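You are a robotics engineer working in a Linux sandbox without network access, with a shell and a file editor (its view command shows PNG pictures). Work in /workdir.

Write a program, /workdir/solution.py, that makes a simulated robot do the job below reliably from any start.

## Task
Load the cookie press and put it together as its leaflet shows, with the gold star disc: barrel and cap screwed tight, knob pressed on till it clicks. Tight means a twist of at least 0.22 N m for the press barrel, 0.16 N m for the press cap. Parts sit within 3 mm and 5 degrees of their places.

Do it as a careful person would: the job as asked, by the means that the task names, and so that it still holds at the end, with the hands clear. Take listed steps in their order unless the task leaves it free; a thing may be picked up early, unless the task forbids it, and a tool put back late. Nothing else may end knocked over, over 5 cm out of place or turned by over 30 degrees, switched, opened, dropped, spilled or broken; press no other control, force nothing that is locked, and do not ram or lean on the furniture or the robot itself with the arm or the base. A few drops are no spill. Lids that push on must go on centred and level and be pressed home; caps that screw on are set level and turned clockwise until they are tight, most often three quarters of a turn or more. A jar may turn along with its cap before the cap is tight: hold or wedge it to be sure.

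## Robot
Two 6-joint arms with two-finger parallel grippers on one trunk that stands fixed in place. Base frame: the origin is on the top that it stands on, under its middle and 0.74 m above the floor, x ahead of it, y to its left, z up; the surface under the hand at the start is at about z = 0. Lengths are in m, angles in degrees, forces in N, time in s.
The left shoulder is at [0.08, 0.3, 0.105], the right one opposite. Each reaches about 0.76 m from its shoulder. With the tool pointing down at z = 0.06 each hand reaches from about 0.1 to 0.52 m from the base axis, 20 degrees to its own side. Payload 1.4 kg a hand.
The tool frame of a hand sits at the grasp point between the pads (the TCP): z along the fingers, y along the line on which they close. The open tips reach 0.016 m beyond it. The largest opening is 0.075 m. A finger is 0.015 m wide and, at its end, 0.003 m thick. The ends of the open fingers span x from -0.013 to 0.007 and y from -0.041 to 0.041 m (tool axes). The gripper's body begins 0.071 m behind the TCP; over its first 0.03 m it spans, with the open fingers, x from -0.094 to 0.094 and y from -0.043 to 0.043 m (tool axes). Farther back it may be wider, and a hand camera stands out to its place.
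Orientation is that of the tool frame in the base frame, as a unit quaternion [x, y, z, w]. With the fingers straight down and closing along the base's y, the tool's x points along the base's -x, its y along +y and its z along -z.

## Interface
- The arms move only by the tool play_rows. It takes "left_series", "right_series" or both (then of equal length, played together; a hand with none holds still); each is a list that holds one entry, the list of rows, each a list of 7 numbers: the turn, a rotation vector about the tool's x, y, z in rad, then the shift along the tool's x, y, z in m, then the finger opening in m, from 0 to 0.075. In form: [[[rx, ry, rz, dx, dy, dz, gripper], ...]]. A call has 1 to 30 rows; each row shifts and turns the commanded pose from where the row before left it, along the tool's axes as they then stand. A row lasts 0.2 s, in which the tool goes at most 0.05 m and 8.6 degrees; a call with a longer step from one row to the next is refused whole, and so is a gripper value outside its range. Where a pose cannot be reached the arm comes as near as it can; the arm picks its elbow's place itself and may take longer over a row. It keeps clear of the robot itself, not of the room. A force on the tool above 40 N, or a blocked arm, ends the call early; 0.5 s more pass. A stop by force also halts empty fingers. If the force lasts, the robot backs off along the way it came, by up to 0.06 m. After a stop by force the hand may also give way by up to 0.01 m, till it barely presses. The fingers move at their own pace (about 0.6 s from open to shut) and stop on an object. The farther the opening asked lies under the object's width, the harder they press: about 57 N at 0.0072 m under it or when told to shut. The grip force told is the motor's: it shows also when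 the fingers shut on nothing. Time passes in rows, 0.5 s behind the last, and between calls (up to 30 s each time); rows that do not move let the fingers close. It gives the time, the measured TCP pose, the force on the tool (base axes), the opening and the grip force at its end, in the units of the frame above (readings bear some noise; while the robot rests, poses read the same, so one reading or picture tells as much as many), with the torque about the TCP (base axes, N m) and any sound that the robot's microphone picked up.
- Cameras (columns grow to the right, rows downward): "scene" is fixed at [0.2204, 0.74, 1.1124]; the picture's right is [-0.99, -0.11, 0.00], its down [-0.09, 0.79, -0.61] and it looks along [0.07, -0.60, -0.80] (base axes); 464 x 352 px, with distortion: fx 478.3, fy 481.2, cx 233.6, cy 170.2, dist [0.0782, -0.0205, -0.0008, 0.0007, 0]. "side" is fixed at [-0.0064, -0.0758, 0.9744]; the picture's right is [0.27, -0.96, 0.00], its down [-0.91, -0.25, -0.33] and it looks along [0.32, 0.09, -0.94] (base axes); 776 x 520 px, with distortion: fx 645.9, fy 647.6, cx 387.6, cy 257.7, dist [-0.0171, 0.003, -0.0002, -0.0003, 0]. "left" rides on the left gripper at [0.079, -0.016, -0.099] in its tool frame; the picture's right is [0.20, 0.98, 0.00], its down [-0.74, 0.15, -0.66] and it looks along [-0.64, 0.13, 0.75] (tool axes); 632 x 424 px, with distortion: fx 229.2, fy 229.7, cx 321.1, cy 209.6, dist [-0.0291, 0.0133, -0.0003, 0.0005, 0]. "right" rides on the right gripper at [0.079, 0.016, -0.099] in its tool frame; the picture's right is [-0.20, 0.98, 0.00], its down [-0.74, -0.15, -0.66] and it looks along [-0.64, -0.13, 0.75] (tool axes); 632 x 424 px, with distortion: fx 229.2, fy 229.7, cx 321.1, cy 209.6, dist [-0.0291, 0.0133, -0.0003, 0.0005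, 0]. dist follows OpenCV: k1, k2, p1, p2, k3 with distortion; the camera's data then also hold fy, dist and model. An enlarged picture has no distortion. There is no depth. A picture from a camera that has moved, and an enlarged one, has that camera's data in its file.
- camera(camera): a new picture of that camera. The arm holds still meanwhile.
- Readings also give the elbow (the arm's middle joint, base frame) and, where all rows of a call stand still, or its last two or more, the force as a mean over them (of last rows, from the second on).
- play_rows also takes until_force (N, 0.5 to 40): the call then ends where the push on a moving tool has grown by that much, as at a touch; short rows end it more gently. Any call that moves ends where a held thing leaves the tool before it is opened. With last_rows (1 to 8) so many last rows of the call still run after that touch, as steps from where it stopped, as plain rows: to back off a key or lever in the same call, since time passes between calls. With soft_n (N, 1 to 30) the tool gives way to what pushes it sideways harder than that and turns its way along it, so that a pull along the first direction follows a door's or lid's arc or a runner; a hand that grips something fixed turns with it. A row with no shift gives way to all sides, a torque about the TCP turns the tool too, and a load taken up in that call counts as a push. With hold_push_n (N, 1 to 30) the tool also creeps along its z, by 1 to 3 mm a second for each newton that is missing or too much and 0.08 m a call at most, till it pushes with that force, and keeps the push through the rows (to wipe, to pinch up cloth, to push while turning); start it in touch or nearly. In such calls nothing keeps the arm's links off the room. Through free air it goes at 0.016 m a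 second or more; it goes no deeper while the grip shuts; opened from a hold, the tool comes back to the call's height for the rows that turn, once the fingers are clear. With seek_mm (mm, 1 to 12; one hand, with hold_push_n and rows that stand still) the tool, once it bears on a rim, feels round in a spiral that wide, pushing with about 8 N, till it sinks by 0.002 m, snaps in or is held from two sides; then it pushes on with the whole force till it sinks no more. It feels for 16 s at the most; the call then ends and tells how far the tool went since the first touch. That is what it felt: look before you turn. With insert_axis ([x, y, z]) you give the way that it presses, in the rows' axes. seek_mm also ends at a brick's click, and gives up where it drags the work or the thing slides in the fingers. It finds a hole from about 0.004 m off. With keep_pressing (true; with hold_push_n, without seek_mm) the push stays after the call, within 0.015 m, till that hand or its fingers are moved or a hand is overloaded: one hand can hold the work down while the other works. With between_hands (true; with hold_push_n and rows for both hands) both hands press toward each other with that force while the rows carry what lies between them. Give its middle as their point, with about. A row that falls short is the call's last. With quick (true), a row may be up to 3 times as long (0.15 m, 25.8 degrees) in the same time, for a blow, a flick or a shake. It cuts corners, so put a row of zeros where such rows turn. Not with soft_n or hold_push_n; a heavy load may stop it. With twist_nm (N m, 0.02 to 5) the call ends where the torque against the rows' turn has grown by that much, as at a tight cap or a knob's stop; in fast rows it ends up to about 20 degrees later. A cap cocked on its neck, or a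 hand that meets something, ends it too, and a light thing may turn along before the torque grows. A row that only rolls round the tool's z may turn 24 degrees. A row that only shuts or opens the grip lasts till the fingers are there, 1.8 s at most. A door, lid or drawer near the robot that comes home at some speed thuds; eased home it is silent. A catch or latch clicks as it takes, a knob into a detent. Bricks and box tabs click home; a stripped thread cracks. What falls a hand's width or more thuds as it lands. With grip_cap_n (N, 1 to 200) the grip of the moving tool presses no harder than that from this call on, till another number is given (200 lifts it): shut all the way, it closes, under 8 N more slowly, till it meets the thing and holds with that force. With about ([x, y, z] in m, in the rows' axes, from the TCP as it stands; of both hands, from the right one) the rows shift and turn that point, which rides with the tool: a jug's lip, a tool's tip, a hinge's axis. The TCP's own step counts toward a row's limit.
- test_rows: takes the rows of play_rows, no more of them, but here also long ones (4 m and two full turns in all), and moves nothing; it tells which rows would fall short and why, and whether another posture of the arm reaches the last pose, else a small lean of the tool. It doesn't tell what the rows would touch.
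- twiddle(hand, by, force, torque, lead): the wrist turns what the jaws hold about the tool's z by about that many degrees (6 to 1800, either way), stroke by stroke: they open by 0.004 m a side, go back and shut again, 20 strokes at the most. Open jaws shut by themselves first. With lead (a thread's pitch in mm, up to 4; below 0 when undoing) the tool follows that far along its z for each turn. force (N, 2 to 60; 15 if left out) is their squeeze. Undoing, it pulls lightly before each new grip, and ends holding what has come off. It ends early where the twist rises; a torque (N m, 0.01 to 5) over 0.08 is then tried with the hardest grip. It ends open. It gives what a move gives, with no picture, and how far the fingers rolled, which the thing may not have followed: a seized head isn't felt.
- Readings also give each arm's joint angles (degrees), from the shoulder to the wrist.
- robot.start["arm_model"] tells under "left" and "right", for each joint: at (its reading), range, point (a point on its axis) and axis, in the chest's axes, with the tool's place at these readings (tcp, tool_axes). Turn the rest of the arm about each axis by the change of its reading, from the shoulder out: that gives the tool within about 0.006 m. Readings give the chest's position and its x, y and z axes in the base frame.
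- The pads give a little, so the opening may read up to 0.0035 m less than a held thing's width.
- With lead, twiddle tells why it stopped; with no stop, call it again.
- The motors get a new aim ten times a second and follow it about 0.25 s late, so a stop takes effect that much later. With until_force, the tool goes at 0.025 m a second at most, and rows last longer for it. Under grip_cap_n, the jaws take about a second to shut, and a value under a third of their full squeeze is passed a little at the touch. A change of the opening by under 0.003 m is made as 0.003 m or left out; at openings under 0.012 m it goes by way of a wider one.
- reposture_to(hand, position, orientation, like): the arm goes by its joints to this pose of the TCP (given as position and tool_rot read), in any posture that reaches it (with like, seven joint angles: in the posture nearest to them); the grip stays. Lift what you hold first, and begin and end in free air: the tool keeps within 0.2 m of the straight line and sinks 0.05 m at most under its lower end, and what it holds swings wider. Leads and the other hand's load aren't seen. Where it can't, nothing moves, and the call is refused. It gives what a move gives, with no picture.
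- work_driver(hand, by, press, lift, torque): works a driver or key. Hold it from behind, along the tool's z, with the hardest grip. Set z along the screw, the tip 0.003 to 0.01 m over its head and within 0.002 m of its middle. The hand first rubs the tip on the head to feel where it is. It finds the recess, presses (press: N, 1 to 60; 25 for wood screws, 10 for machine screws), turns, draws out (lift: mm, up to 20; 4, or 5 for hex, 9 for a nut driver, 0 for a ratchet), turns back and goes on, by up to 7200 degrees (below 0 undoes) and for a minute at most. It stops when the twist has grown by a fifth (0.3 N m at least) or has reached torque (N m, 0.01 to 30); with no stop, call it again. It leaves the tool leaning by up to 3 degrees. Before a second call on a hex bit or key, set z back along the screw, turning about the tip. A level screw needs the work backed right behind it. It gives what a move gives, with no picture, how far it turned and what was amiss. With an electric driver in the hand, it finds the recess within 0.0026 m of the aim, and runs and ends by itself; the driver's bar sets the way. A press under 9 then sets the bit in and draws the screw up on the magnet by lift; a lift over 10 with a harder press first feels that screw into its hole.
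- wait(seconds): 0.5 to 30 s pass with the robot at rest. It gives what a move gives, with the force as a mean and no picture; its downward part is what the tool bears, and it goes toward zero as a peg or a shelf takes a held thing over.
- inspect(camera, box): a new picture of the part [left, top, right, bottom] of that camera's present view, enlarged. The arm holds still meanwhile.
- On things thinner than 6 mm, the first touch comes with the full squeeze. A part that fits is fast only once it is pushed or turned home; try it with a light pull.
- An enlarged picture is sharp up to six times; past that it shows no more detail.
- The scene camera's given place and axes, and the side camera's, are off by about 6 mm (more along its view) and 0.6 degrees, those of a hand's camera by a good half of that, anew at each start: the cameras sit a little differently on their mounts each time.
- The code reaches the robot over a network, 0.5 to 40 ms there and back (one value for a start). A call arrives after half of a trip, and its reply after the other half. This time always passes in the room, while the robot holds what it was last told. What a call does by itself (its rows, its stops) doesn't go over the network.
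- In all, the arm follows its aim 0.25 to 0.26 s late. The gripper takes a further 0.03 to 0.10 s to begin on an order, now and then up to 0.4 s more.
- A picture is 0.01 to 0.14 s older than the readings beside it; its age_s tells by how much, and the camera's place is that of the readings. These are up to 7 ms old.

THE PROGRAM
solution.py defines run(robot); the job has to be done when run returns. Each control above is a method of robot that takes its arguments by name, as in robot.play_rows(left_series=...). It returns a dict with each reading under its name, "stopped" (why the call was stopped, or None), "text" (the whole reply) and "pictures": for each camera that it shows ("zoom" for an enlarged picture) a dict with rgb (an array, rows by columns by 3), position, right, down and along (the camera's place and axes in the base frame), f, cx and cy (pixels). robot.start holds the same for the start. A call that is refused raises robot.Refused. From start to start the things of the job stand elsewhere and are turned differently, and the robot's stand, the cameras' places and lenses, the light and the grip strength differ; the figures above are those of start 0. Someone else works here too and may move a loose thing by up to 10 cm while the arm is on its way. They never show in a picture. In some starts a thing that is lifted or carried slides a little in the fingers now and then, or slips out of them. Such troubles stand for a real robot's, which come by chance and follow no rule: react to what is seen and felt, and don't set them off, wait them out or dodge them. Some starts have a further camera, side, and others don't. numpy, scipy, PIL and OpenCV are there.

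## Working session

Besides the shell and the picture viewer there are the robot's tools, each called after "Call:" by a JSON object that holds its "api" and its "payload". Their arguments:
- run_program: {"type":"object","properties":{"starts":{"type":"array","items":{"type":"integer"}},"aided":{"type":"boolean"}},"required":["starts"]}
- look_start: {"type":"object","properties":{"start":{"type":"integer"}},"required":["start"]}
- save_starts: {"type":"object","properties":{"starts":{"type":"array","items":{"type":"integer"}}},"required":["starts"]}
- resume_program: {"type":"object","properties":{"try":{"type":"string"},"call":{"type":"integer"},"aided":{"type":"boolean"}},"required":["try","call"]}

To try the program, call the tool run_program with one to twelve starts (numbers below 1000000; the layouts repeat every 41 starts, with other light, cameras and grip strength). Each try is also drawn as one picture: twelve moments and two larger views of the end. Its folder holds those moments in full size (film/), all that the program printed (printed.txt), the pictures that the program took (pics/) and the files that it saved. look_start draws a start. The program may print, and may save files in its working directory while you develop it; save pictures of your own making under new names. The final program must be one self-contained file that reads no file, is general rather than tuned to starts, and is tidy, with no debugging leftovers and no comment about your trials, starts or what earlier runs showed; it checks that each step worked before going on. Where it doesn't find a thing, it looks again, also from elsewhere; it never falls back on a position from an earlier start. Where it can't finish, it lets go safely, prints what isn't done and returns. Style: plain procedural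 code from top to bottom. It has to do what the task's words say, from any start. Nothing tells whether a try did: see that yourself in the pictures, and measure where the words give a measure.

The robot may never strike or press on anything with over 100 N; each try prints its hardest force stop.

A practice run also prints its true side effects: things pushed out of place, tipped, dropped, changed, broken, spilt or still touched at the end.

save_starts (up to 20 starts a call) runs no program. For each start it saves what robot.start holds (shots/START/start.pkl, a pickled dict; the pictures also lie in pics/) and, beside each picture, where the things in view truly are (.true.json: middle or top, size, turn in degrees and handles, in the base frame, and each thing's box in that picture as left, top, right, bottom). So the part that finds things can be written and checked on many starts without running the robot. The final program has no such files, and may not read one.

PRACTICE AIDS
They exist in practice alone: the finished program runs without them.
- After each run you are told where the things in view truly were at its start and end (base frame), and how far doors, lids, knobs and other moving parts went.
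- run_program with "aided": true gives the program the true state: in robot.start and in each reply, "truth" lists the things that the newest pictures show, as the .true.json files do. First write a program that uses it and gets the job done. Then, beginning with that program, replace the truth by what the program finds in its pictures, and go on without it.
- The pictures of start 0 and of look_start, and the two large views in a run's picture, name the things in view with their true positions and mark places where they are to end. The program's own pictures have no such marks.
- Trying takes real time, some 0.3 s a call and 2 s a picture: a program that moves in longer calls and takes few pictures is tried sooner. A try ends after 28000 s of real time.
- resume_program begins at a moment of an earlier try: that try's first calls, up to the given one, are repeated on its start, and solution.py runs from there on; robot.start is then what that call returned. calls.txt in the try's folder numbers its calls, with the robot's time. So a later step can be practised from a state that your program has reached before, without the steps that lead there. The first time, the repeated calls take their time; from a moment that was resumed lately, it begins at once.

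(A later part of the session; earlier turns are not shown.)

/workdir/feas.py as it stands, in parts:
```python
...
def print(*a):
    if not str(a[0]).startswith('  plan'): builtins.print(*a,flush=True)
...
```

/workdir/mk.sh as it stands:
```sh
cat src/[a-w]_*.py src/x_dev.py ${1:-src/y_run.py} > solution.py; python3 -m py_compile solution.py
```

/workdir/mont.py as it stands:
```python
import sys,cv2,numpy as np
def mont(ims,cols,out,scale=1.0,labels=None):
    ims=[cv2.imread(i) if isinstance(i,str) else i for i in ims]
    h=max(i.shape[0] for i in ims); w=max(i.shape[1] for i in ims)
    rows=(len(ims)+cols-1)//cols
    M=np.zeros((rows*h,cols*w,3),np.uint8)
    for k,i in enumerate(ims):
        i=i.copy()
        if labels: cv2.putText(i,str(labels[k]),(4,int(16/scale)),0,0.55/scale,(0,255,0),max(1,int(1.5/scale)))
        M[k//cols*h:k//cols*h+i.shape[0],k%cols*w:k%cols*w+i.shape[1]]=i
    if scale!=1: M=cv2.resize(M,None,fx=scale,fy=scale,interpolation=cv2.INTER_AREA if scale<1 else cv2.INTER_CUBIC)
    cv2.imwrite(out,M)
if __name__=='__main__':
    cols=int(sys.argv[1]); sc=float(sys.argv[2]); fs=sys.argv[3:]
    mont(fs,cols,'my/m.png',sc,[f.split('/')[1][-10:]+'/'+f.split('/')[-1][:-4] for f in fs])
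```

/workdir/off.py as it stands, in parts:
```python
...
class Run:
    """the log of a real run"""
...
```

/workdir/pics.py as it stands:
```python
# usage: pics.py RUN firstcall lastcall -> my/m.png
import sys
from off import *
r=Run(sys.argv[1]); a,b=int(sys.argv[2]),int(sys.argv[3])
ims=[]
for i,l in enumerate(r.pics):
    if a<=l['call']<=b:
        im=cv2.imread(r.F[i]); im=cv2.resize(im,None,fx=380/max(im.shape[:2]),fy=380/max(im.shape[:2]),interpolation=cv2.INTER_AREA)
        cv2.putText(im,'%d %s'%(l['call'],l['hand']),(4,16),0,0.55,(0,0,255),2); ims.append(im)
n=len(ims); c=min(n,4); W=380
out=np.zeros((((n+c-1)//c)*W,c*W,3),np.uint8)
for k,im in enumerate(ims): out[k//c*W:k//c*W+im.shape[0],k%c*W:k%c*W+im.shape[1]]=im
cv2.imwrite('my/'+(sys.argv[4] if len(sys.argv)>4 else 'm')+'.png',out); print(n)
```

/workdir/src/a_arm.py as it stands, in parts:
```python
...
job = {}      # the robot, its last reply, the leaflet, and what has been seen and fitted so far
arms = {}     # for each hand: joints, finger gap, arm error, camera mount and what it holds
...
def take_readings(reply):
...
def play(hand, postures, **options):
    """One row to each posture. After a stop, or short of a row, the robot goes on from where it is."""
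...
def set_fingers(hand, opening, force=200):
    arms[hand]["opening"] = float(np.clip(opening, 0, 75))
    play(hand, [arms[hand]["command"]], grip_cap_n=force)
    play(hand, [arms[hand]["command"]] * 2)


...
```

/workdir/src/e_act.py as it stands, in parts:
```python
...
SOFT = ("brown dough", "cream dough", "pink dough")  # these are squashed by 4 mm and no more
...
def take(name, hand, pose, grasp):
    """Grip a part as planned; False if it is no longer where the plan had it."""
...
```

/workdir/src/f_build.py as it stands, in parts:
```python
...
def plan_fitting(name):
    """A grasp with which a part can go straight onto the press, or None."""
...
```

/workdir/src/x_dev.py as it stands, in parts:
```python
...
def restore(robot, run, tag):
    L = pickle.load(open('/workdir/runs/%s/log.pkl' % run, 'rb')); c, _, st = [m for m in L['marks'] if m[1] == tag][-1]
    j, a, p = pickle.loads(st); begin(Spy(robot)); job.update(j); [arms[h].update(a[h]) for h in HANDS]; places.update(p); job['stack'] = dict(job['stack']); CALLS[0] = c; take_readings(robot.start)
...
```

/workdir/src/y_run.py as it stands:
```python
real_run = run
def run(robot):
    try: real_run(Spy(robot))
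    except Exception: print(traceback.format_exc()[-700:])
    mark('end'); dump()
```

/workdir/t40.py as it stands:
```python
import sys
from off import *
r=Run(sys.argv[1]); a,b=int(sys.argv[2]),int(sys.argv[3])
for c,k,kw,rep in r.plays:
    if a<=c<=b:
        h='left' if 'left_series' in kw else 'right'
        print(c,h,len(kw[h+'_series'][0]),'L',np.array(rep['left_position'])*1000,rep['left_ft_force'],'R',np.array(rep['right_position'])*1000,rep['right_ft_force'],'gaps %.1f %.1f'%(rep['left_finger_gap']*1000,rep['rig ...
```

```bash
cd /workdir; echo --25; awk '/== call .* barrel/{f=1} f' runs/044_start25/dev.txt | head -40 | cut -c1-190; echo --27;  awk '/== call .* brown/{f=1} /== call .* cream/{f=0} f' runs/044_start27/dev.txt | cut -c1-190; echo --29;  awk '/== call .* cream/{f=1} /== call .* pink/{f=0} f' runs/044_start29/dev.txt | cut -c1-190
```

```text
--25
== call 403 barrel cpu 70
  plan brown dough ('left', [-23.0, -30.0, 147.0, 49.0, -12.0, -88.0], 31, 20) 3.9 0
  see brown dough 0.69 [-0.4   1.73  0.28] 0.2
  see brown dough 0.7 [-0.5  -0.66  0.11] 0.2
  [414] stopped in row 1 (left hand): the held thing left the tool; the commanded pose is now the measured one | stopped in row 1 (left hand): the held thing left the tool; the commanded pos
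  press mouth 0.73 [407.61 -49.1    0.88] [ 0.23 -0.37]
  aim 143 [ -0.41  -2.34 -10.07] 0.08
  press mouth 0.68 [408.22 -49.39   2.39] [ 0.07 -0.28]
  aim 143 [-0.07  1.06  2.  ] 0.2
  press mouth 0.68 [408.27 -49.4    2.41] [ 0.06 -0.27]
  aim 132 [-0.03  1.03 -9.  ] 0.21
  press mouth 0.69 [407.69 -48.27   1.7 ] [ 0.37 -0.59]
  aim 132 [ 0.15  0.66 -0.68] 0.27
  lower 8.2 [-0.27 -0.35 -6.09] [ 0.03 -0.15 -0.19 -0.06 -0.04  0.02]
  height brown dough [408.79 -47.18   2.61] rest 0.58 0.34 [0. 0.] part 0.53 0.36 [ 0.5 -7. ]
  askew brown dough 0.65 [409.55 -50.33 121.51] [-0.1   0.31  0.94] 0.41565585
trouble: the brown dough is not in its seat
trouble: there is no way to get at the press
  plan brown dough ('left', [-42.0, 6.0, 108.0, 5.0, 8.0, -10.0], 38, 20) 3.3 0
  see brown dough 0.62 [ 0.17  0.87 -1.27] 0.4
  see brown dough 0.65 [-0.51 -0.58  0.59] 0.1
  held brown dough 0.32 [ 7.35  0.48 14.86] [-0.83 -0.23 -0.5 ] was [10.79 -2.11 22.33] gap 34.6
  held brown dough 0.39 [-7.04 12.43 16.45] [-0.5  -0.26 -0.82] was [10.79 -2.11 22.33] gap 34.6
trouble: the brown dough is not in the fingers
  held brown dough 0.42 [ 7.54 -0.97  9.96] [-0.85 -0.09 -0.52] was [10.79 -2.11 22.33] gap 34.6
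  held brown dough 0.5 [-1.89 11.51 21.83] [-0.84 -0.09 -0.54] was [10.79 -2.11 22.33] gap 34.6
trouble: the brown dough is not in the fingers
  press mouth 0.42 [405.99 -43.92   1.38] [ 0.17 -0.38]
  height brown dough [406.92 -45.22   1.47] rest 0.53 0.32 [0. 0.] part 0.52 0.35 [ 0. -8.]
  askew brown dough 0.64 [409.18 -49.83 121.75] [-0.19  0.39  0.9 ] 0.6771873
  plan brown dough ('left', [-41.0, 6.0, 109.0, 5.0, 13.0, -4.0], 31, 20) 3.4 0
  see brown dough 0.67 [ 1.58  2.07 -0.07] 0.4
  see brown dough 0.67 [-1.6 -1.7  0.2] 0.1
  held brown dough 0.27 [11.86 -2.91 25.86] [-0.2   0.03 -0.98] was [13.08 -3.96 24.6 ] gap 34.9
  held brown dough 0.53 [-6.61  8.26 20.34] [-0.71 -0.27 -0.65] was [13.08 -3.96 24.6 ] gap 34.9
  held brown dough 0.32 [-4.63 10.11 22.16] [-0.71 -0.26 -0.66] was [-6.61  8.26 20.34] gap 34.9
  held brown dough 0.47 [-21.71  -2.72  13.21] [-0.74 -0.23 -0.64] was [-6.61  8.26 20.34] gap 34.9
trouble: the brown dough is not in the fingers
  held brown dough 0.39 [-1.58  5.84 23.25] [-0.71 -0.24 -0.66] was [-6.61  8.26 20.34] gap 34.9
  held brown dough 0.49 [-22.4    1.85  11.88] [-0.73 -0.23 -0.64] was [-6.61  8.26 20.34] gap 34.9
--27
== call 400 brown dough cpu 70
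  plan cream dough ('left', [-14.0, -6.0, 135.0, 26.0, 14.0, 22.0], 31, 20) 2.7 0
  see cream dough 0.79 [-1.87 -0.66  1.27] 0.4
  see cream dough 0.81 [-0.26 -0.57  0.34] 0.1
  [410] stopped in row 1 (left hand): the held thing left the tool; the commanded pose is now the measured one | stopped in row 1 (left hand): the held thing left the tool; the commanded pos
  held cream dough 0.68 [ 9.64  0.53 25.45] [-0.51 -0.   -0.86] was [10.45 -0.09 24.79] gap 34.8
  press mouth 0.77 [343.78 -49.01   0.85] [ 0.37 -0.09]
  aim 143 [-1.28 -3.83 -9.22] 0.13
  press mouth 0.72 [344.22 -48.29   1.21] [ 0.36 -0.19]
  aim 143 [ 0.99 -0.91  0.1 ] 0.27
  press mouth 0.72 [344.23 -48.33   1.22] [ 0.36 -0.17]
  aim 132 [  1.02  -1.01 -10.94] 0.3
  press mouth 0.72 [344.4  -47.66   1.37] [ 0.55 -0.34]
  aim 132 [ 0.1   0.06 -1.95] 0.42
  lower 8.6 [-0.43  1.03 -8.34] [ 0.34 -0.42 -0.36 -0.05  0.01 -0.03]
  height cream dough [343.73 -47.35   1.68] rest 0.67 0.38 [0. 0.] part 0.72 0.36 [1.5 0. ]
--29
== call 450 cream dough cpu 75
  plan pink dough ('right', [65.0, 47.0, 68.0, 35.0, -0.0, 2.0], 38, 20) 2.8 0
  see pink dough 0.76 [0.78 4.4  2.59] 0.7
  see pink dough 0.72 [ 2.52 -0.42  0.75] 0.1
  [462] stopped in row 1 (right hand): the held thing left the tool; the commanded pose is now the measured one | stopped in row 1 (right hand): the held thing left the tool; the commanded p
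  press mouth 0.79 [331.47 -43.05   0.51] [1.19 0.  ]
  aim 143 [-0.53 -1.48 -8.45] 0.53
  press mouth 0.7 [332.53 -43.62   2.12] [1.16 0.02]
  aim 143 [ 2.12 -0.07  2.14] 0.45
  press mouth 0.73 [332.36 -44.5    0.68] [1.31 0.04]
  aim 143 [ 0.96 -0.5  -0.44] 0.28
  press mouth 0.72 [332.37 -44.44   0.63] [1.31 0.03]
  aim 132 [  0.85  -0.46 -11.49] 0.28
  press mouth 0.69 [332.55 -44.87   0.69] [1.28 0.1 ]
  aim 132 [-0.08  0.21  0.21] 0.11
  lower 7.6 [ 0.62  0.1  -4.78] [ 0.16  0.09 -0.02  0.02 -0.03  0.01]
  height pink dough [329.43 -45.43   1.05] rest 0.50 0.33 [0. 0.] part 0.39 0.22 [ 0.5 -4.5]
  askew pink dough 0.72 [335.46 -43.12 119.89] [-0.28 -0.17  0.94] 0.75376624
trouble: the pink dough is not in its seat
trouble: there is no way to get at the press
  plan pink dough ('right', [43.0, -4.0, 113.0, 35.0, 8.0, 12.0], 24, 20) 3.3 0
  see pink dough 0.62 [ 0.4   0.26 -0.74] 0.1
  see pink dough 0.61 [ 0.96 -1.23  0.4 ] 0.4
trouble: the fingers have not closed on the pink dough
trouble: there is no way to get at the press
  plan pink dough ('left', [-54.0, 19.0, 80.0, 54.0, -1.0, 33.0], 31, 20) 3.5 0
  see pink dough 0.64 [-4.4  -2.21  1.38] 3.2
  see pink dough 0.61 [-1.12 -0.83  0.51] 0.1
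  held pink dough 0.2 [14.47  1.74 21.31] [-0.62 -0.09 -0.78] was [10.6   3.54 24.17] gap 35.2
  held pink dough 0.32 [23.5  -2.19 27.42] [-0.8   0.44 -0.42] was [10.6   3.54 24.17] gap 35.2
trouble: the pink dough is not in the fingers
  held pink dough 0.34 [21.37 -3.68 23.46] [-0.79  0.23 -0.57] was [10.6   3.54 24.17] gap 35.2
  held pink dough 0.43 [ 15.77 -15.57  26.55] [-0.79  0.22 -0.57] was [10.6   3.54 24.17] gap 35.2
trouble: the pink dough is not in the fingers
  press mouth 0.78 [328.82 -49.     0.76] [ 0.62 -0.29]
  height pink dough [328.87 -49.04   0.66] rest 0.62 0.34 [0. 0.] part 0.76 0.25 [-1.  0.]
```

```bash
cd /workdir && python3 pics.py 044_start25 420 466
```

```text
14
```

View /workdir/my/m.png

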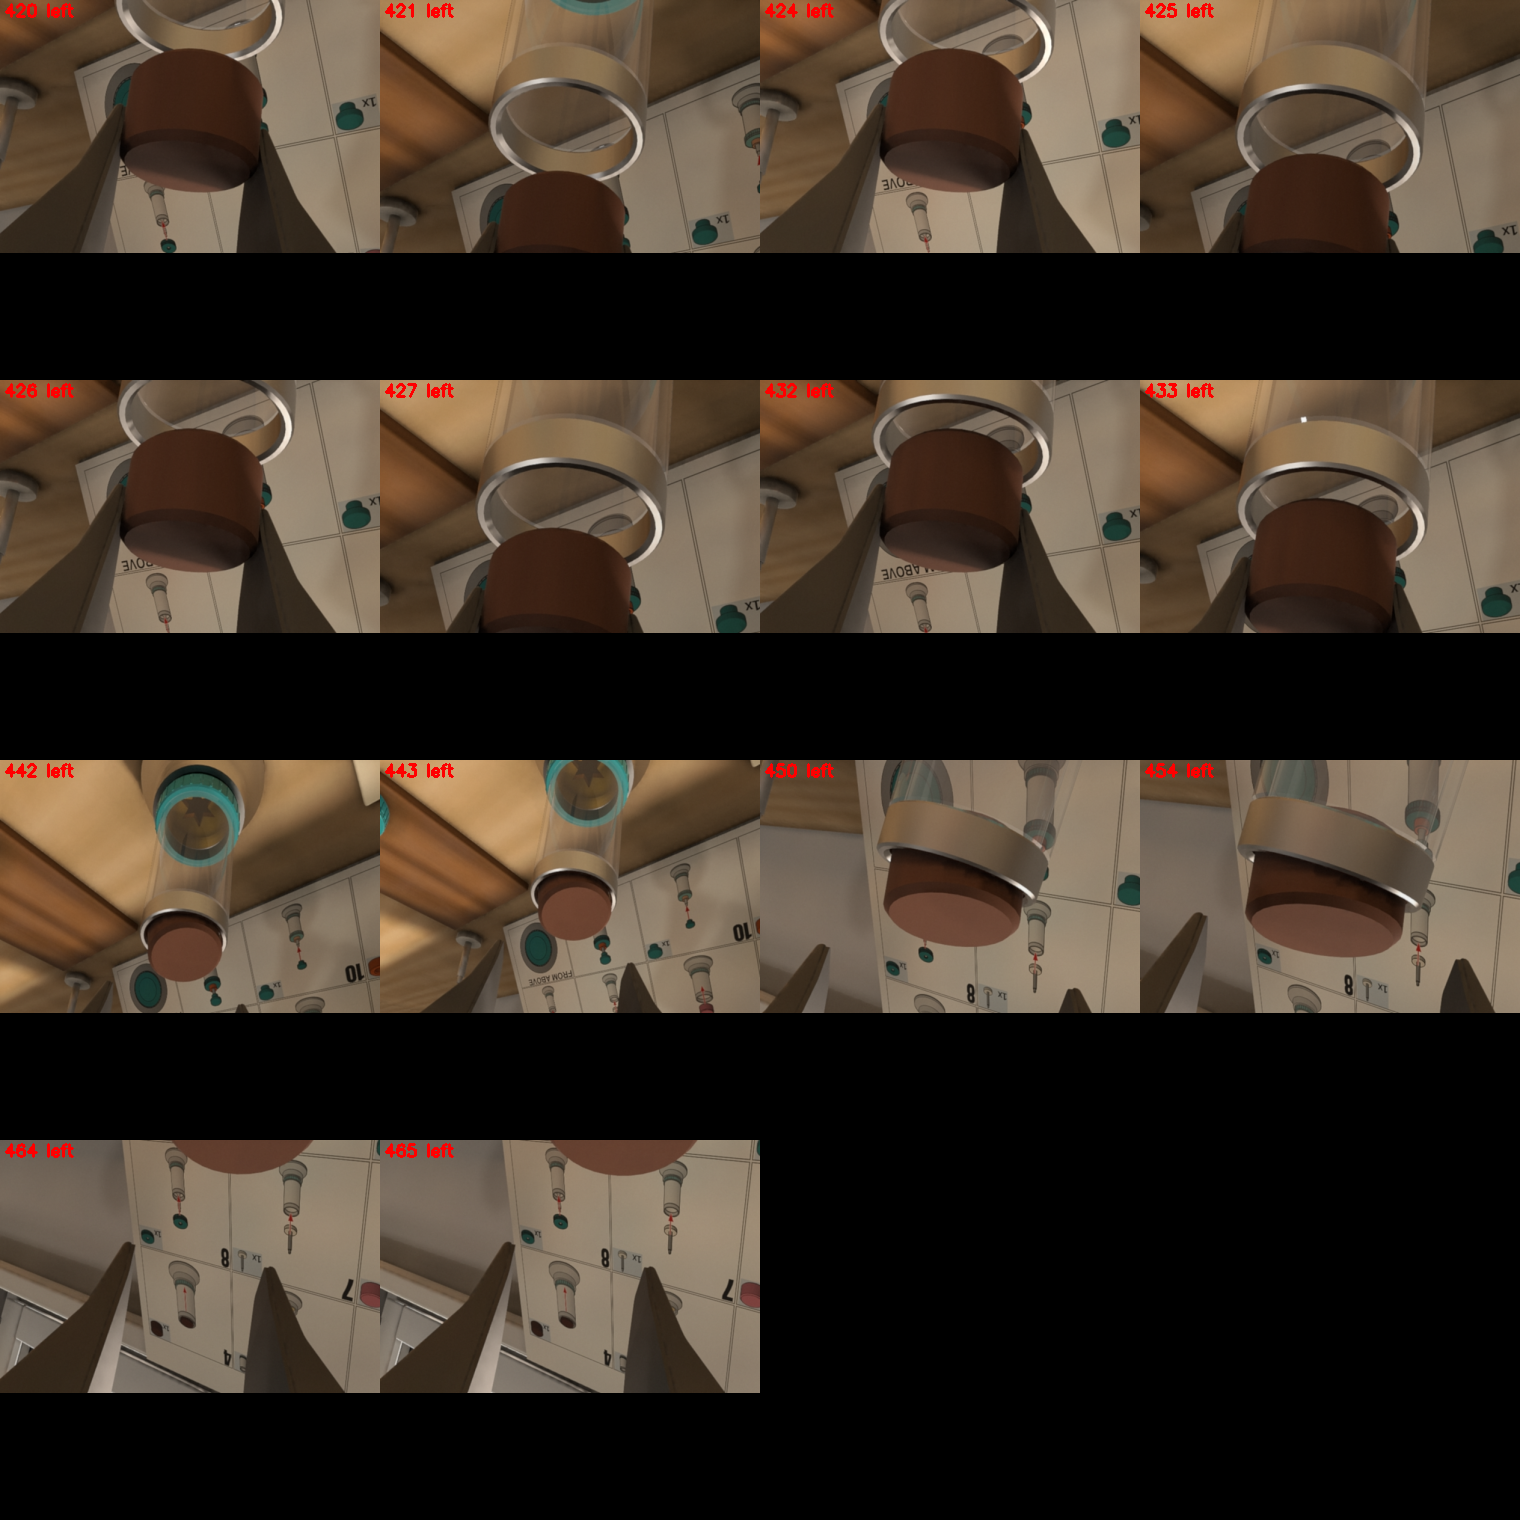

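```bash
cd /workdir && cat > t46.py <<'EOF'
# grip readings while a dough is held
from off import *
for d in sys.argv[1:]:
    r=Run(d); M={m[1]:m[0] for m in r.marks}; prev='barrel'
    for name in SOFT:
        if prev not in M: break
        a,b=M[prev],M.get(name,9999); prev=name; out=[]
        for c,k,kw,rep in r.plays:
            if a<c<=b:
                h='left' if 'left_series' in kw else 'right'; o=kw[h+'_series'][0][-1][6]*1000
                if 30<o<40: out.append((rep[h+'_finger_gap']*1000,rep[h+'_grasp_force']))
        out=np.array(out)
        if len(out): print(d.ljust(12),name[:5],h[0],'first',out[0],out[1],'min gap %.1f'%out[:,0].min(),'F mean %.1f max %.1f'%(out[2:,1].mean(),out[:,1].max()))
EOF
python3 t46.py $(ls runs | grep -E '^04[34]'); python3 t40.py 044_start27 401 440 | cut -c1-200; cat runs/044_start27/printed.txt | head; ls runs/044_start27
```

```text
043_start17  brown r first [34.6  2.7] [34.6  3.1] min gap 34.6 F mean 2.8 max 3.2
043_start17  cream l first [34.8  2.6] [34.8  2.9] min gap 34.8 F mean 2.7 max 3.0
043_start17  pink  l first [34.6  2.8] [34.8  2.7] min gap 34.6 F mean 3.0 max 3.5
043_start18  brown l first [34.6  2.5] [34.6  2.7] min gap 34.6 F mean 2.8 max 3.3
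043_start18  cream l first [34.4  2.6] [34.4  2.9] min gap 34.4 F mean 3.0 max 3.3
043_start18  pink  r first [34.6  2.8] [34.8  2.7] min gap 34.6 F mean 2.8 max 3.5
043_start20  brown r first [34.3  3.1] [34.3  3.2] min gap 34.3 F mean 3.2 max 3.6
043_start20  cream l first [34.8  3.1] [34.8  2.7] min gap 34.8 F mean 2.5 max 3.1
043_start20  pink  l first [34.8  2.4] [34.8  2.4] min gap 34.8 F mean 2.9 max 3.4
043_start21  brown l first [34.9  3.2] [34.9  3.2] min gap 34.9 F mean 2.8 max 3.2
043_start21  cream l first [34.6  2.3] [34.6  3. ] min gap 34.6 F mean 3.0 max 3.5
043_start21  pink  l first [34.9  3. ] [34.9  2.7] min gap 34.9 F mean 2.9 max 3.4
043_start22  brown l first [35.2  3.7] [34.9  2.6] min gap 34.9 F mean 2.8 max 3.7
043_start22  cream l first [34.7  2.8] [34.8  2.8] min gap 34.7 F mean 3.0 max 3.4
043_start22  pink  r first [34.9  2.3] [34.9  2.4] min gap 34.9 F mean 2.4 max 3.5
043_start24  brown l first [34.7  2.8] [34.7  3.2] min gap 34.7 F mean 2.9 max 3.2
043_start24  cream l first [34.7  2.8] [34.7  2.6] min gap 34.7 F mean 2.5 max 2.8
043_start24  pink  l first [34.4  3.1] [34.7  2.9] min gap 34.4 F mean 3.2 max 3.8
044_start25  brown r first [34.9  2.5] [34.9  3.2] min gap 34.6 F mean 2.9 max 7.3
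044_start26  brown l first [34.   2.9] [34.   3.4] min gap 34.0 F mean 3.9 max 4.5
044_start26  cream l first [33.5  3.7] [33.8  4.2] min gap 33.5 F mean 4.1 max 4.4
044_start26  pink  l first [35.2  2.9] [35.   2.2] min gap 35.0 F mean 2.3 max 2.9
044_start27  brown l first [34.5  3.1] [34.5  2.8] min gap 34.5 F mean 3.0 max 3.5
044_start27  cream l first [34.8  1.5] [34.8  0.8] min gap 34.8 F mean 0.9 max 1.5
044_start27  pink  l first [34.8  2.7] [34.8  2.8] min gap 34.8 F mean 3.0 max 3.6
044_start28  brown r first [34.2  2.6] [34.2  3.4] min gap 34.2 F mean 3.6 max 3.9
044_start28  cream r first [35.4  2.4] [35.4  2.6] min gap 35.1 F mean 2.4 max 3.1
044_start28  pink  r first [35.1  2.7] [35.1  2.4] min gap 35.1 F mean 2.8 max 3.1
044_start29  brown r first [34.9  2.6] [34.9  2.4] min gap 34.9 F mean 2.8 max 3.3
044_start29  cream r first [34.6  2.5] [34.6  3.4] min gap 34.6 F mean 3.1 max 3.8
044_start29  pink  l first [34.6  3. ] [34.6  3.2] min gap 34.6 F mean 4.9 max 20.2
044_start30  brown l first [34.6  2.5] [34.6  2.6] min gap 34.6 F mean 2.9 max 3.5
044_start30  cream l first [34.4  2.4] [34.6  2.6] min gap 34.4 F mean 2.9 max 3.1
044_start30  pink  r first [34.8  3.1] [34.8  3.1] min gap 34.8 F mean 2.9 max 3.4
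401 left 10 L [316.5 224.2  65.9] [1.4, -0.4, 1.1] R [ 266.3 -419.1  198.4] [0.1, 0.1, -0.2] gaps 57.4 63.2  
402 left 1 L [316.4 224.2  65.8] [0.8, 0.2, -0.3] R [ 266.3 -419.1  198.4] [-0.8, 0.0, -0.2] gaps 57.4 63.2  
403 left 2 L [316.4 224.3  65.8] [0.2, -0.6, 0.5] R [ 266.3 -419.1  198.4] [0.7, 0.8, 0.0] gaps 57.4 63.2  
405 left 4 L [323.8 218.3  52.3] [-0.2, -0.2, 2.3] R [ 266.3 -419.1  198.4] [0.5, 0.2, -0.6] gaps 57.4 63.2  
406 left 1 L [322.7 217.9  51. ] [0.7, -0.4, 0.4] R [ 266.3 -419.1  198.4] [0.1, -0.9, 0.0] gaps 57.4 63.2  
408 left 6 L [332.  209.7  31.7] [0.2, 1.0, 1.9] R [ 266.3 -419.1  198.4] [-0.4, -0.1, 0.0] gaps 57.4 63.2  
409 left 1 L [331.1 209.   30.3] [-3.0, 2.5, -0.7] R [ 266.3 -419.1  198.4] [-0.2, 0.7, -0.4] gaps 57.4 63.2  
410 left 1 L [330.9 209.4  29.3] [0.4, 0.4, -0.1] R [ 266.3 -419.1  198.4] [-0.7, 0.0, -0.2] gaps 34.8 63.2 stopped in row 1 (left hand): the held thing left the tool;  
411 left 2 L [330.9 209.4  29.3] [0.0, 0.1, 0.1] R [ 266.3 -419.1  198.4] [0.0, 0.6, -1.0] gaps 34.8 63.2  
412 left 5 L [328.7 209.5  71.9] [-1.3, 1.2, -2.8] R [ 266.3 -419.1  198.4] [-0.5, 0.6, -0.5] gaps 34.8 63.2  
414 left 18 L [349.8 -32.6 172.5] [-1.3, 1.2, 1.1] R [ 266.3 -419.1  198.4] [-0.8, -0.3, 0.2] gaps 34.8 63.2  
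417 left 2 L [348.5 -34.8 164.6] [2.9, -4.6, 2.7] R [ 266.3 -419.1  198.4] [-1.1, 0.2, -0.8] gaps 34.8 63.2  
418 left 1 L [347.8 -35.7 163.4] [0.5, 0.9, 0.3] R [ 266.3 -419.1  198.4] [-0.4, 1.3, -0.7] gaps 34.8 63.2  
423 left 2 L [347.5 -35.8 150.2] [3.2, -3.1, 2.1] R [ 266.3 -419.1  198.4] [0.4, 0.3, 0.4] gaps 34.8 63.2  
424 left 1 L [348.4 -35.9 150.1] [-0.1, 0.0, 0.0] R [ 266.3 -419.1  198.4] [0.6, 0.6, -0.2] gaps 34.8 63.2  
425 left 1 L [349.2 -35.8 150.9] [0.6, -1.8, 0.6] R [ 266.4 -419.1  198.4] [0.7, 0.5, 0.3] gaps 34.8 63.2  
426 left 1 L [348.4 -37.6 153.5] [3.6, -3.9, 1.4] R [ 266.3 -419.2  198.4] [-0.4, 1.5, -0.7] gaps 34.8 63.2  
427 left 1 L [349.  -37.2 153.1] [1.7, -0.8, -0.2] R [ 266.3 -419.1  198.4] [-0.1, 1.2, -0.8] gaps 34.8 63.2  
428 left 1 L [348.3 -35.8 154.2] [-0.3, 1.4, -1.5] R [ 266.3 -419.1  198.4] [-0.8, -0.2, -0.2] gaps 34.8 63.2  
429 left 1 L [349.  -36.7 154.2] [0.4, -0.8, -0.1] R [ 266.3 -419.1  198.4] [0.0, 0.0, 0.1] gaps 34.8 63.2  
432 left 4 L [349.  -36.  148.8] [-1.0, -0.2, 0.2] R [ 266.3 -419.1  198.4] [-0.3, -0.3, 0.5] gaps 34.8 63.2  
433 left 2 L [349.  -35.3 144.4] [2.7, -3.5, 1.9] R [ 266.3 -419.2  198.4] [0.6, 0.4, -0.4] gaps 34.8 63.2  
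434 left 1 L [348.2 -35.  143.7] [-1.7, 1.3, -0.7] R [ 266.3 -419.1  198.4] [0.2, 0.1, 0.5] gaps 34.8 63.2  
435 left 1 L [348.8 -35.8 143.9] [-1.7, 0.6, -1.4] R [ 266.3 -419.1  198.4] [0.4, -0.3, -0.6] gaps 41.8 63.2  
436 left 2 L [348.9 -35.8 143.9] [-1.9, 1.6, -0.5] R [ 266.3 -419.1  198.4] [0.3, -0.4, -0.6] gaps 41.8 63.2  
437 left 1 L [348.8 -35.8 144. ] [-0.7, 2.1, -1.1] R [ 266.3 -419.1  198.4] [-0.4, 0.0, -0.3] gaps 56.8 63.2  
438 left 2 L [348.9 -35.9 144. ] [-1.5, 1.5, -0.4] R [ 266.3 -419.1  198.4] [-0.4, 0.9, 0.0] gaps 56.8 63.2  
439 left 5 L [334.9 -18.3 178.6] [-0.4, 0.3, -0.2] R [ 266.3 -419.1  198.4] [-0.3, 1.2, 0.0] gaps 56.8 63.2  
[835] the cookie press is loaded and put together
calls.txt
dev.txt
film
film.png
log.pkl
pics
printed.txt
solution.py
```

```bash
cd /workdir && cat > t47.py <<'EOF'
from off import *
for d in sys.argv[1:]:
    r=Run(d); M={m[1]:m[0] for m in r.marks}; prev='barrel'
    for name in SOFT:
        if prev not in M: break
        a,b=M[prev],M.get(name,9999); prev=name; last=None
        for c,k,kw,rep in r.plays:
            if a<c<=b:
                h='left' if 'left_series' in kw else 'right'; o=kw[h+'_series'][0][-1][6]*1000
                if 30<o<40:
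                    print(d.ljust(12),name[:5],h[0],c,'dt %.2f'%(rep['time']-last['time']),'gap %.1f F %.1f'%(rep[h+'_finger_gap']*1000,rep[h+'_grasp_force']),1000*(np.array(rep[h+'_position'])-last[h+'_position']),bool(rep['stopped']), rep['text'][-200:] if d=='044_start27' and name[0]=='c' else ''); break
            last=rep
EOF
python3 t47.py $(ls runs | grep -E '^04[34]'); python3 pics.py 044_start27 403 416
```

```text
043_start17  brown r 406 dt 1.70 gap 34.6 F 2.7 [0.2 0.  0.2] True 
043_start17  cream l 450 dt 1.90 gap 34.8 F 2.6 [0.3 0.5 0. ] True 
043_start17  pink  l 485 dt 1.80 gap 34.6 F 2.8 [-0.9  0.4 -1.5] True 
043_start18  brown l 362 dt 1.80 gap 34.6 F 2.5 [ 0.2 -1.4  0.5] True 
043_start18  cream l 401 dt 1.70 gap 34.4 F 2.6 [0.4 0.1 0.3] True 
043_start18  pink  r 439 dt 1.80 gap 34.6 F 2.8 [-0.7 -0.8 -1.7] True 
043_start20  brown r 442 dt 2.20 gap 34.3 F 3.1 [-0.3  1.6  0.5] True 
043_start20  cream l 486 dt 2.30 gap 34.8 F 3.1 [-1.   0.9 -2. ] True 
043_start20  pink  l 526 dt 2.30 gap 34.8 F 2.4 [ 0.1 -0.7 -1. ] True 
043_start21  brown l 364 dt 1.50 gap 34.9 F 3.2 [-0.6  0.  -1.1] False 
043_start21  cream l 405 dt 2.10 gap 34.6 F 2.3 [0.4 0.3 0.5] True 
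043_start21  pink  l 444 dt 1.90 gap 34.9 F 3.0 [-0.2  0.1 -1.9] True 
043_start22  brown l 374 dt 1.80 gap 35.2 F 3.7 [ 0.1  0.3 -0.1] False 
043_start22  cream l 417 dt 1.90 gap 34.7 F 2.8 [ 0.1  0.2 -0.4] False 
043_start22  pink  r 458 dt 1.90 gap 34.9 F 2.3 [-0.2  0.1 -0.4] False 
043_start24  brown l 664 dt 1.80 gap 34.7 F 2.8 [ 0.1  0.2 -0.6] True 
043_start24  cream l 700 dt 1.80 gap 34.7 F 2.8 [ 0.   0.  -1.4] True 
043_start24  pink  l 740 dt 1.80 gap 34.4 F 3.1 [-0.4  0.7 -0.5] True 
044_start25  brown l 414 dt 2.10 gap 34.9 F 2.5 [-0.3 -0.4 -0.1] True 
044_start26  brown l 392 dt 2.30 gap 34.0 F 2.9 [-0.9  0.7 -1.8] True 
044_start26  cream l 429 dt 2.00 gap 33.5 F 3.7 [-1.8 -0.4 -2.3] True 
044_start26  pink  l 465 dt 1.70 gap 35.2 F 2.9 [0.3 0.5 0. ] False 
044_start27  brown l 373 dt 2.20 gap 34.5 F 3.1 [ 0.1  0.7 -0.3] True 
044_start27  cream l 410 dt 2.70 gap 34.8 F 1.5 [-0.2  0.4 -1. ] True position: [-0.0, -0.0001, 0.1048]
chest axes: [[1.0, 0.0, 0.0], [0.0, 1.0, 0.0], [0.0, 0.0, 1.0]]
stopped in row 1 (left hand): the held thing left the tool; the commanded pose is now the measured one
044_start27  pink  l 451 dt 1.90 gap 34.8 F 2.7 [0.1 0.2 0.1] False 
044_start28  brown r 401 dt 2.10 gap 34.2 F 2.6 [ 0.5  0.8 -0.6] True 
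044_start28  cream r 438 dt 1.90 gap 35.4 F 2.4 [0.4 1.7 0. ] False 
044_start28  pink  r 479 dt 2.60 gap 35.1 F 2.7 [-0.6  0.4 -1.2] True 
044_start29  brown r 380 dt 1.80 gap 34.9 F 2.6 [-0.2 -0.1 -1.4] True 
044_start29  cream r 418 dt 1.80 gap 34.6 F 2.5 [-0.2 -0.2 -0.9] True 
044_start29  pink  r 462 dt 1.70 gap 34.6 F 3.0 [ 0.3  0.8 -0.1] True 
044_start30  brown l 376 dt 1.80 gap 34.6 F 2.5 [1.2 0.8 0.1] True 
044_start30  cream l 412 dt 1.70 gap 34.4 F 2.4 [ 0.  -0.5  0. ] True 
044_start30  pink  r 459 dt 1.70 gap 34.8 F 3.1 [-0.7  1.5 -0.1] True 
5
```

View /workdir/my/m.png

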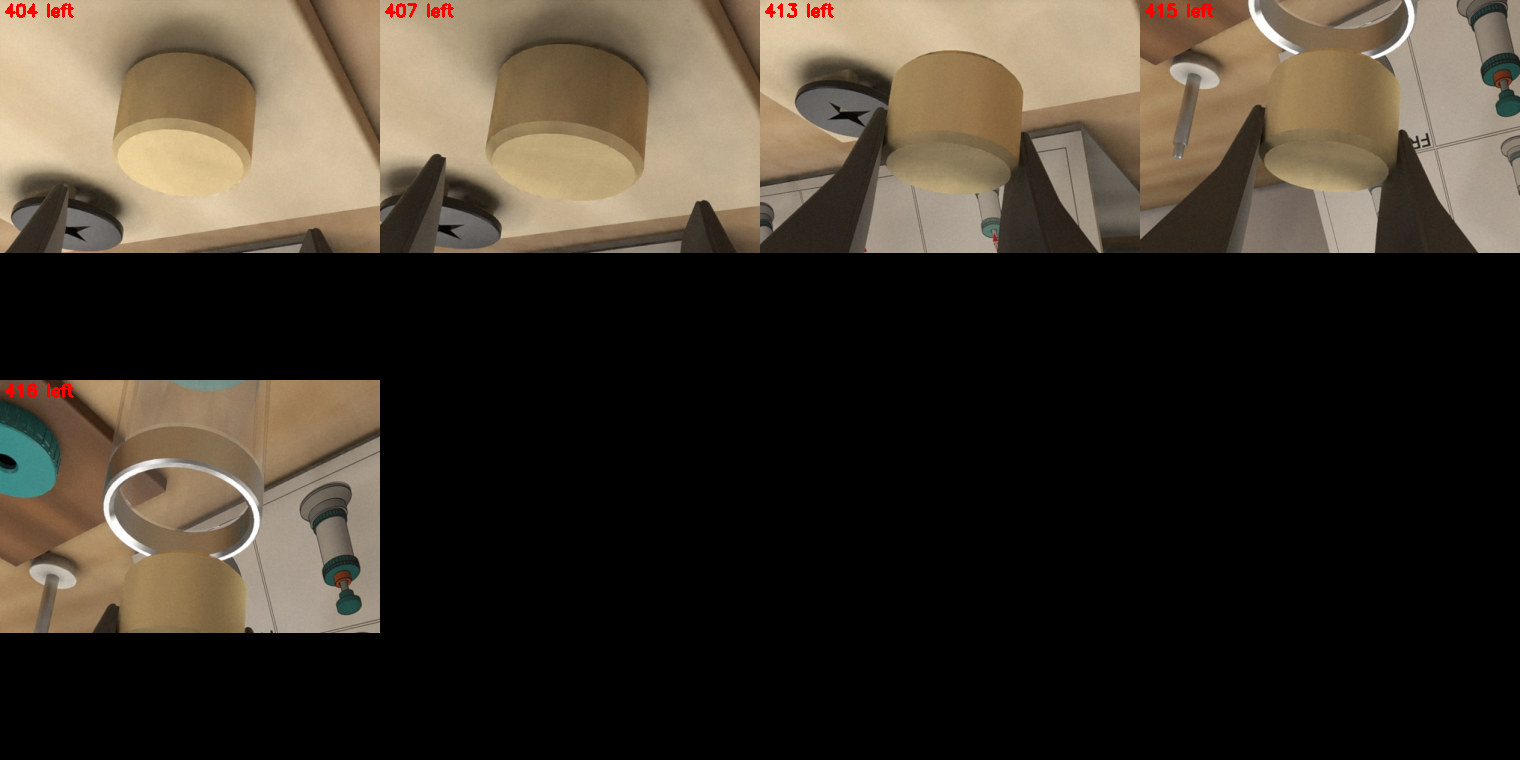

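```bash
cd /workdir && cat > x_exp.py <<'EOF'
def run(robot):
    try:
        restore(robot, '044_start27', 'brown dough')
        name = 'cream dough'
        hand, pose, grasp = plan_fitting(name)
        global grip
        grip = lambda hand, name: None
        take(name, hand, pose, grasp)
        def close(openings, cap):
            out = []
            for o in openings:
                t = job['reply']['time']
                arms[hand]['opening'] = float(o)
                s = play(hand, [arms[hand]['command']], grip_cap_n=cap)
                r = job['reply']
                out.append('%.1f/%.1fN%s %.1fs' % (arms[hand]['gap'], r[hand + '_grasp_force'], '!' if s else '', r['time'] - t))
            r = take_readings(job['robot'].wait(seconds=1.0))
            builtins.print(cap, ' '.join(out), '-> %.1f %.1f' % (arms[hand]['gap'], r[hand + '_grasp_force']))
            set_fingers(hand, 57, 20)
        for k in range(7): close((43, 39, 35), 20)
        for k in range(7): close((43, 39, 35), 5)
        for k in range(4): close((42, 35), 5)
        for k in range(4): close((35,), 5)
        for k in range(6): close((35,), 20)
    except Exception: print(traceback.format_exc()[-900:])
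EOF
sh mk.sh x_exp.py
```

```text
(no output)
```

Call:
{"api": "resume_program", "payload": {"try": "044_start27", "call": 400}}

```text
start 27: the program ran to its end; ended at 586 s after 153 calls; force stops 0; side effects: press vanilla broken; picture: runs/045_start27/film.png
truly, at the start (base frame, m): cookie press foot middle [0.342, -0.05, 0.017], turned -55.0 degrees; gold star disc middle [0.292, 0.121, 0.02], turned -91.0 degrees; brown dough round middle [0.233, 0.262, 0.017], turned 171.0 degrees; cream dough round middle [0.331, 0.205, 0.022], turned 27.0 degrees; pink dough round middle [0.304, 0.288, 0.012], turned -84.0 degrees; press plunger middle [0.454, -0.296, 0.042], turned -106.0 degrees; orange stop collar middle [0.3, -0.28, 0.017], turned -90.0 degrees; press barrel middle [0.215, -0.097, 0.029], turned 96.0 degrees; press cap middle [0.349, -0.194, 0.018], turned -135.0 degrees; plunger knob middle [0.207, -0.339, 0.015], turned 43.0 degrees; press parts board middle [0.305, -0.23, 0.005], turned -90.0 degrees; black cross disc middle [0.374, 0.12, 0.02], turned -91.0 degrees; dough board middle [0.293, 0.161, 0.009], turned -91.0 degrees; silver sun disc middle [0.21, 0.122, 0.02], turned -91.0 degrees; cookie press leaflet middle [0.559, -0.006, 0.133], turned -87.0 degrees
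truly, at the end (base frame, m): cookie press foot middle [0.343, -0.045, 0.017], turned -70.0 degrees; gold star disc middle [0.344, -0.045, 0.022], turned -127.0 degrees; brown dough round middle [0.343, -0.046, 0.036], turned 53.0 degrees; cream dough round middle [0.331, 0.205, 0.022], turned 22.0 degrees; pink dough round middle [0.304, 0.288, 0.012], turned -84.0 degrees; press plunger middle [0.454, -0.296, 0.042], turned -106.0 degrees; orange stop collar middle [0.3, -0.28, 0.017], turned -90.0 degrees; press barrel middle [0.343, -0.045, 0.076], turned -128.0 degrees; press cap middle [0.349, -0.194, 0.018], turned -135.0 degrees; plunger knob middle [0.207, -0.339, 0.015], turned 43.0 degrees; dough board middle [0.293, 0.161, 0.009], turned -91.0 degrees; black cross disc middle [0.374, 0.12, 0.02], turned -91.0 degrees; silver sun disc middle [0.21, 0.122, 0.02], turned -91.0 degrees; press parts board middle [0.305, -0.23, 0.005], turned -90.0 degrees; cookie press leaflet middle [0.559, -0.006, 0.133], turned -87.0 degrees
truly, parts that move: white pizza box right side turns from 90 (shut) to 0 (open) degrees: 0 at the start, 0 to 0 on the way, 0 at the end
20 45.5/0.0N 1.4s 38.6/0.1N 0.7s 34.5/3.1N! 0.9s -> 34.5 3.2
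20 44.7/0.1N 1.3s 38.9/0.1N 0.7s 34.8/3.0N! 0.9s -> 34.8 3.2
20 45.5/0.0N 1.4s 39.4/0.1N 0.7s 33.9/4.2N! 1.0s -> 33.9 3.7
20 41.8/0.0N 2.1s 38.9/0.3N 0.7s 34.5/3.1N! 1.1s -> 34.5 3.5
20 43.2/0.1N 1.3s 40.0/0.0N 0.7s 33.9/3.8N! 1.1s -> 34.2 3.3
20 45.2/0.0N 1.3s 39.1/0.0N 0.7s 33.6/3.9N! 0.9s -> 33.6 3.7
20 44.9/0.1N 1.3s 38.9/0.1N 0.7s 34.5/3.2N 0.7s -> 34.5 2.7
5 43.5/0.0N 1.4s 39.7/0.1N 0.9s 34.8/10.1N 0.7s -> 33.6 3.9
5 41.5/0.0N 1.5s 37.7/0.6N 1.3s 34.2/3.3N 1.2s -> 34.2 3.4
5 44.1/0.1N 1.5s 40.3/0.0N 0.9s 31.3/7.5N! 1.4s -> 35.1 0.7
5 42.3/0.0N 1.5s 38.3/0.0N 1.3s 34.5/1.4N 1.2s -> 34.5 1.2
5 41.5/0.1N 1.5s 37.4/0.1N 0.8s 33.6/1.2N 1.2s -> 33.6 1.8
5 43.5/0.0N 1.3s 37.7/0.1N 0.9s 33.9/1.5N 1.3s -> 33.9 1.4
5 42.0/0.0N 1.3s 38.0/0.1N 0.8s 35.1/1.2N 0.7s -> 35.1 0.6
5 41.2/0.0N 1.5s 34.2/0.6N 0.9s -> 34.2 0.7
5 41.2/0.0N 1.5s 33.1/2.5N 0.9s -> 36.0 0.1
5 40.9/0.2N 1.6s 34.2/1.8N 0.7s -> 34.2 1.4
5 41.2/0.1N 1.5s 34.5/0.8N 0.9s -> 34.5 1.1
5 33.6/1.3N 1.9s -> 33.6 1.1
5 34.8/1.3N 1.9s -> 34.8 0.9
5 35.1/1.0N 1.9s -> 35.1 1.3
5 35.1/0.8N 1.9s -> 35.1 1.2
20 36.2/0.0N 1.9s -> 36.2 0.0
20 36.2/0.0N 1.9s -> 36.2 0.1
20 36.2/0.1N 1.9s -> 36.2 0.0
20 36.2/0.0N 1.9s -> 36.2 0.0
20 36.5/0.0N 1.9s -> 36.5 0.1
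20 35.1/1.1N 2.0s -> 35.1 0.7
```

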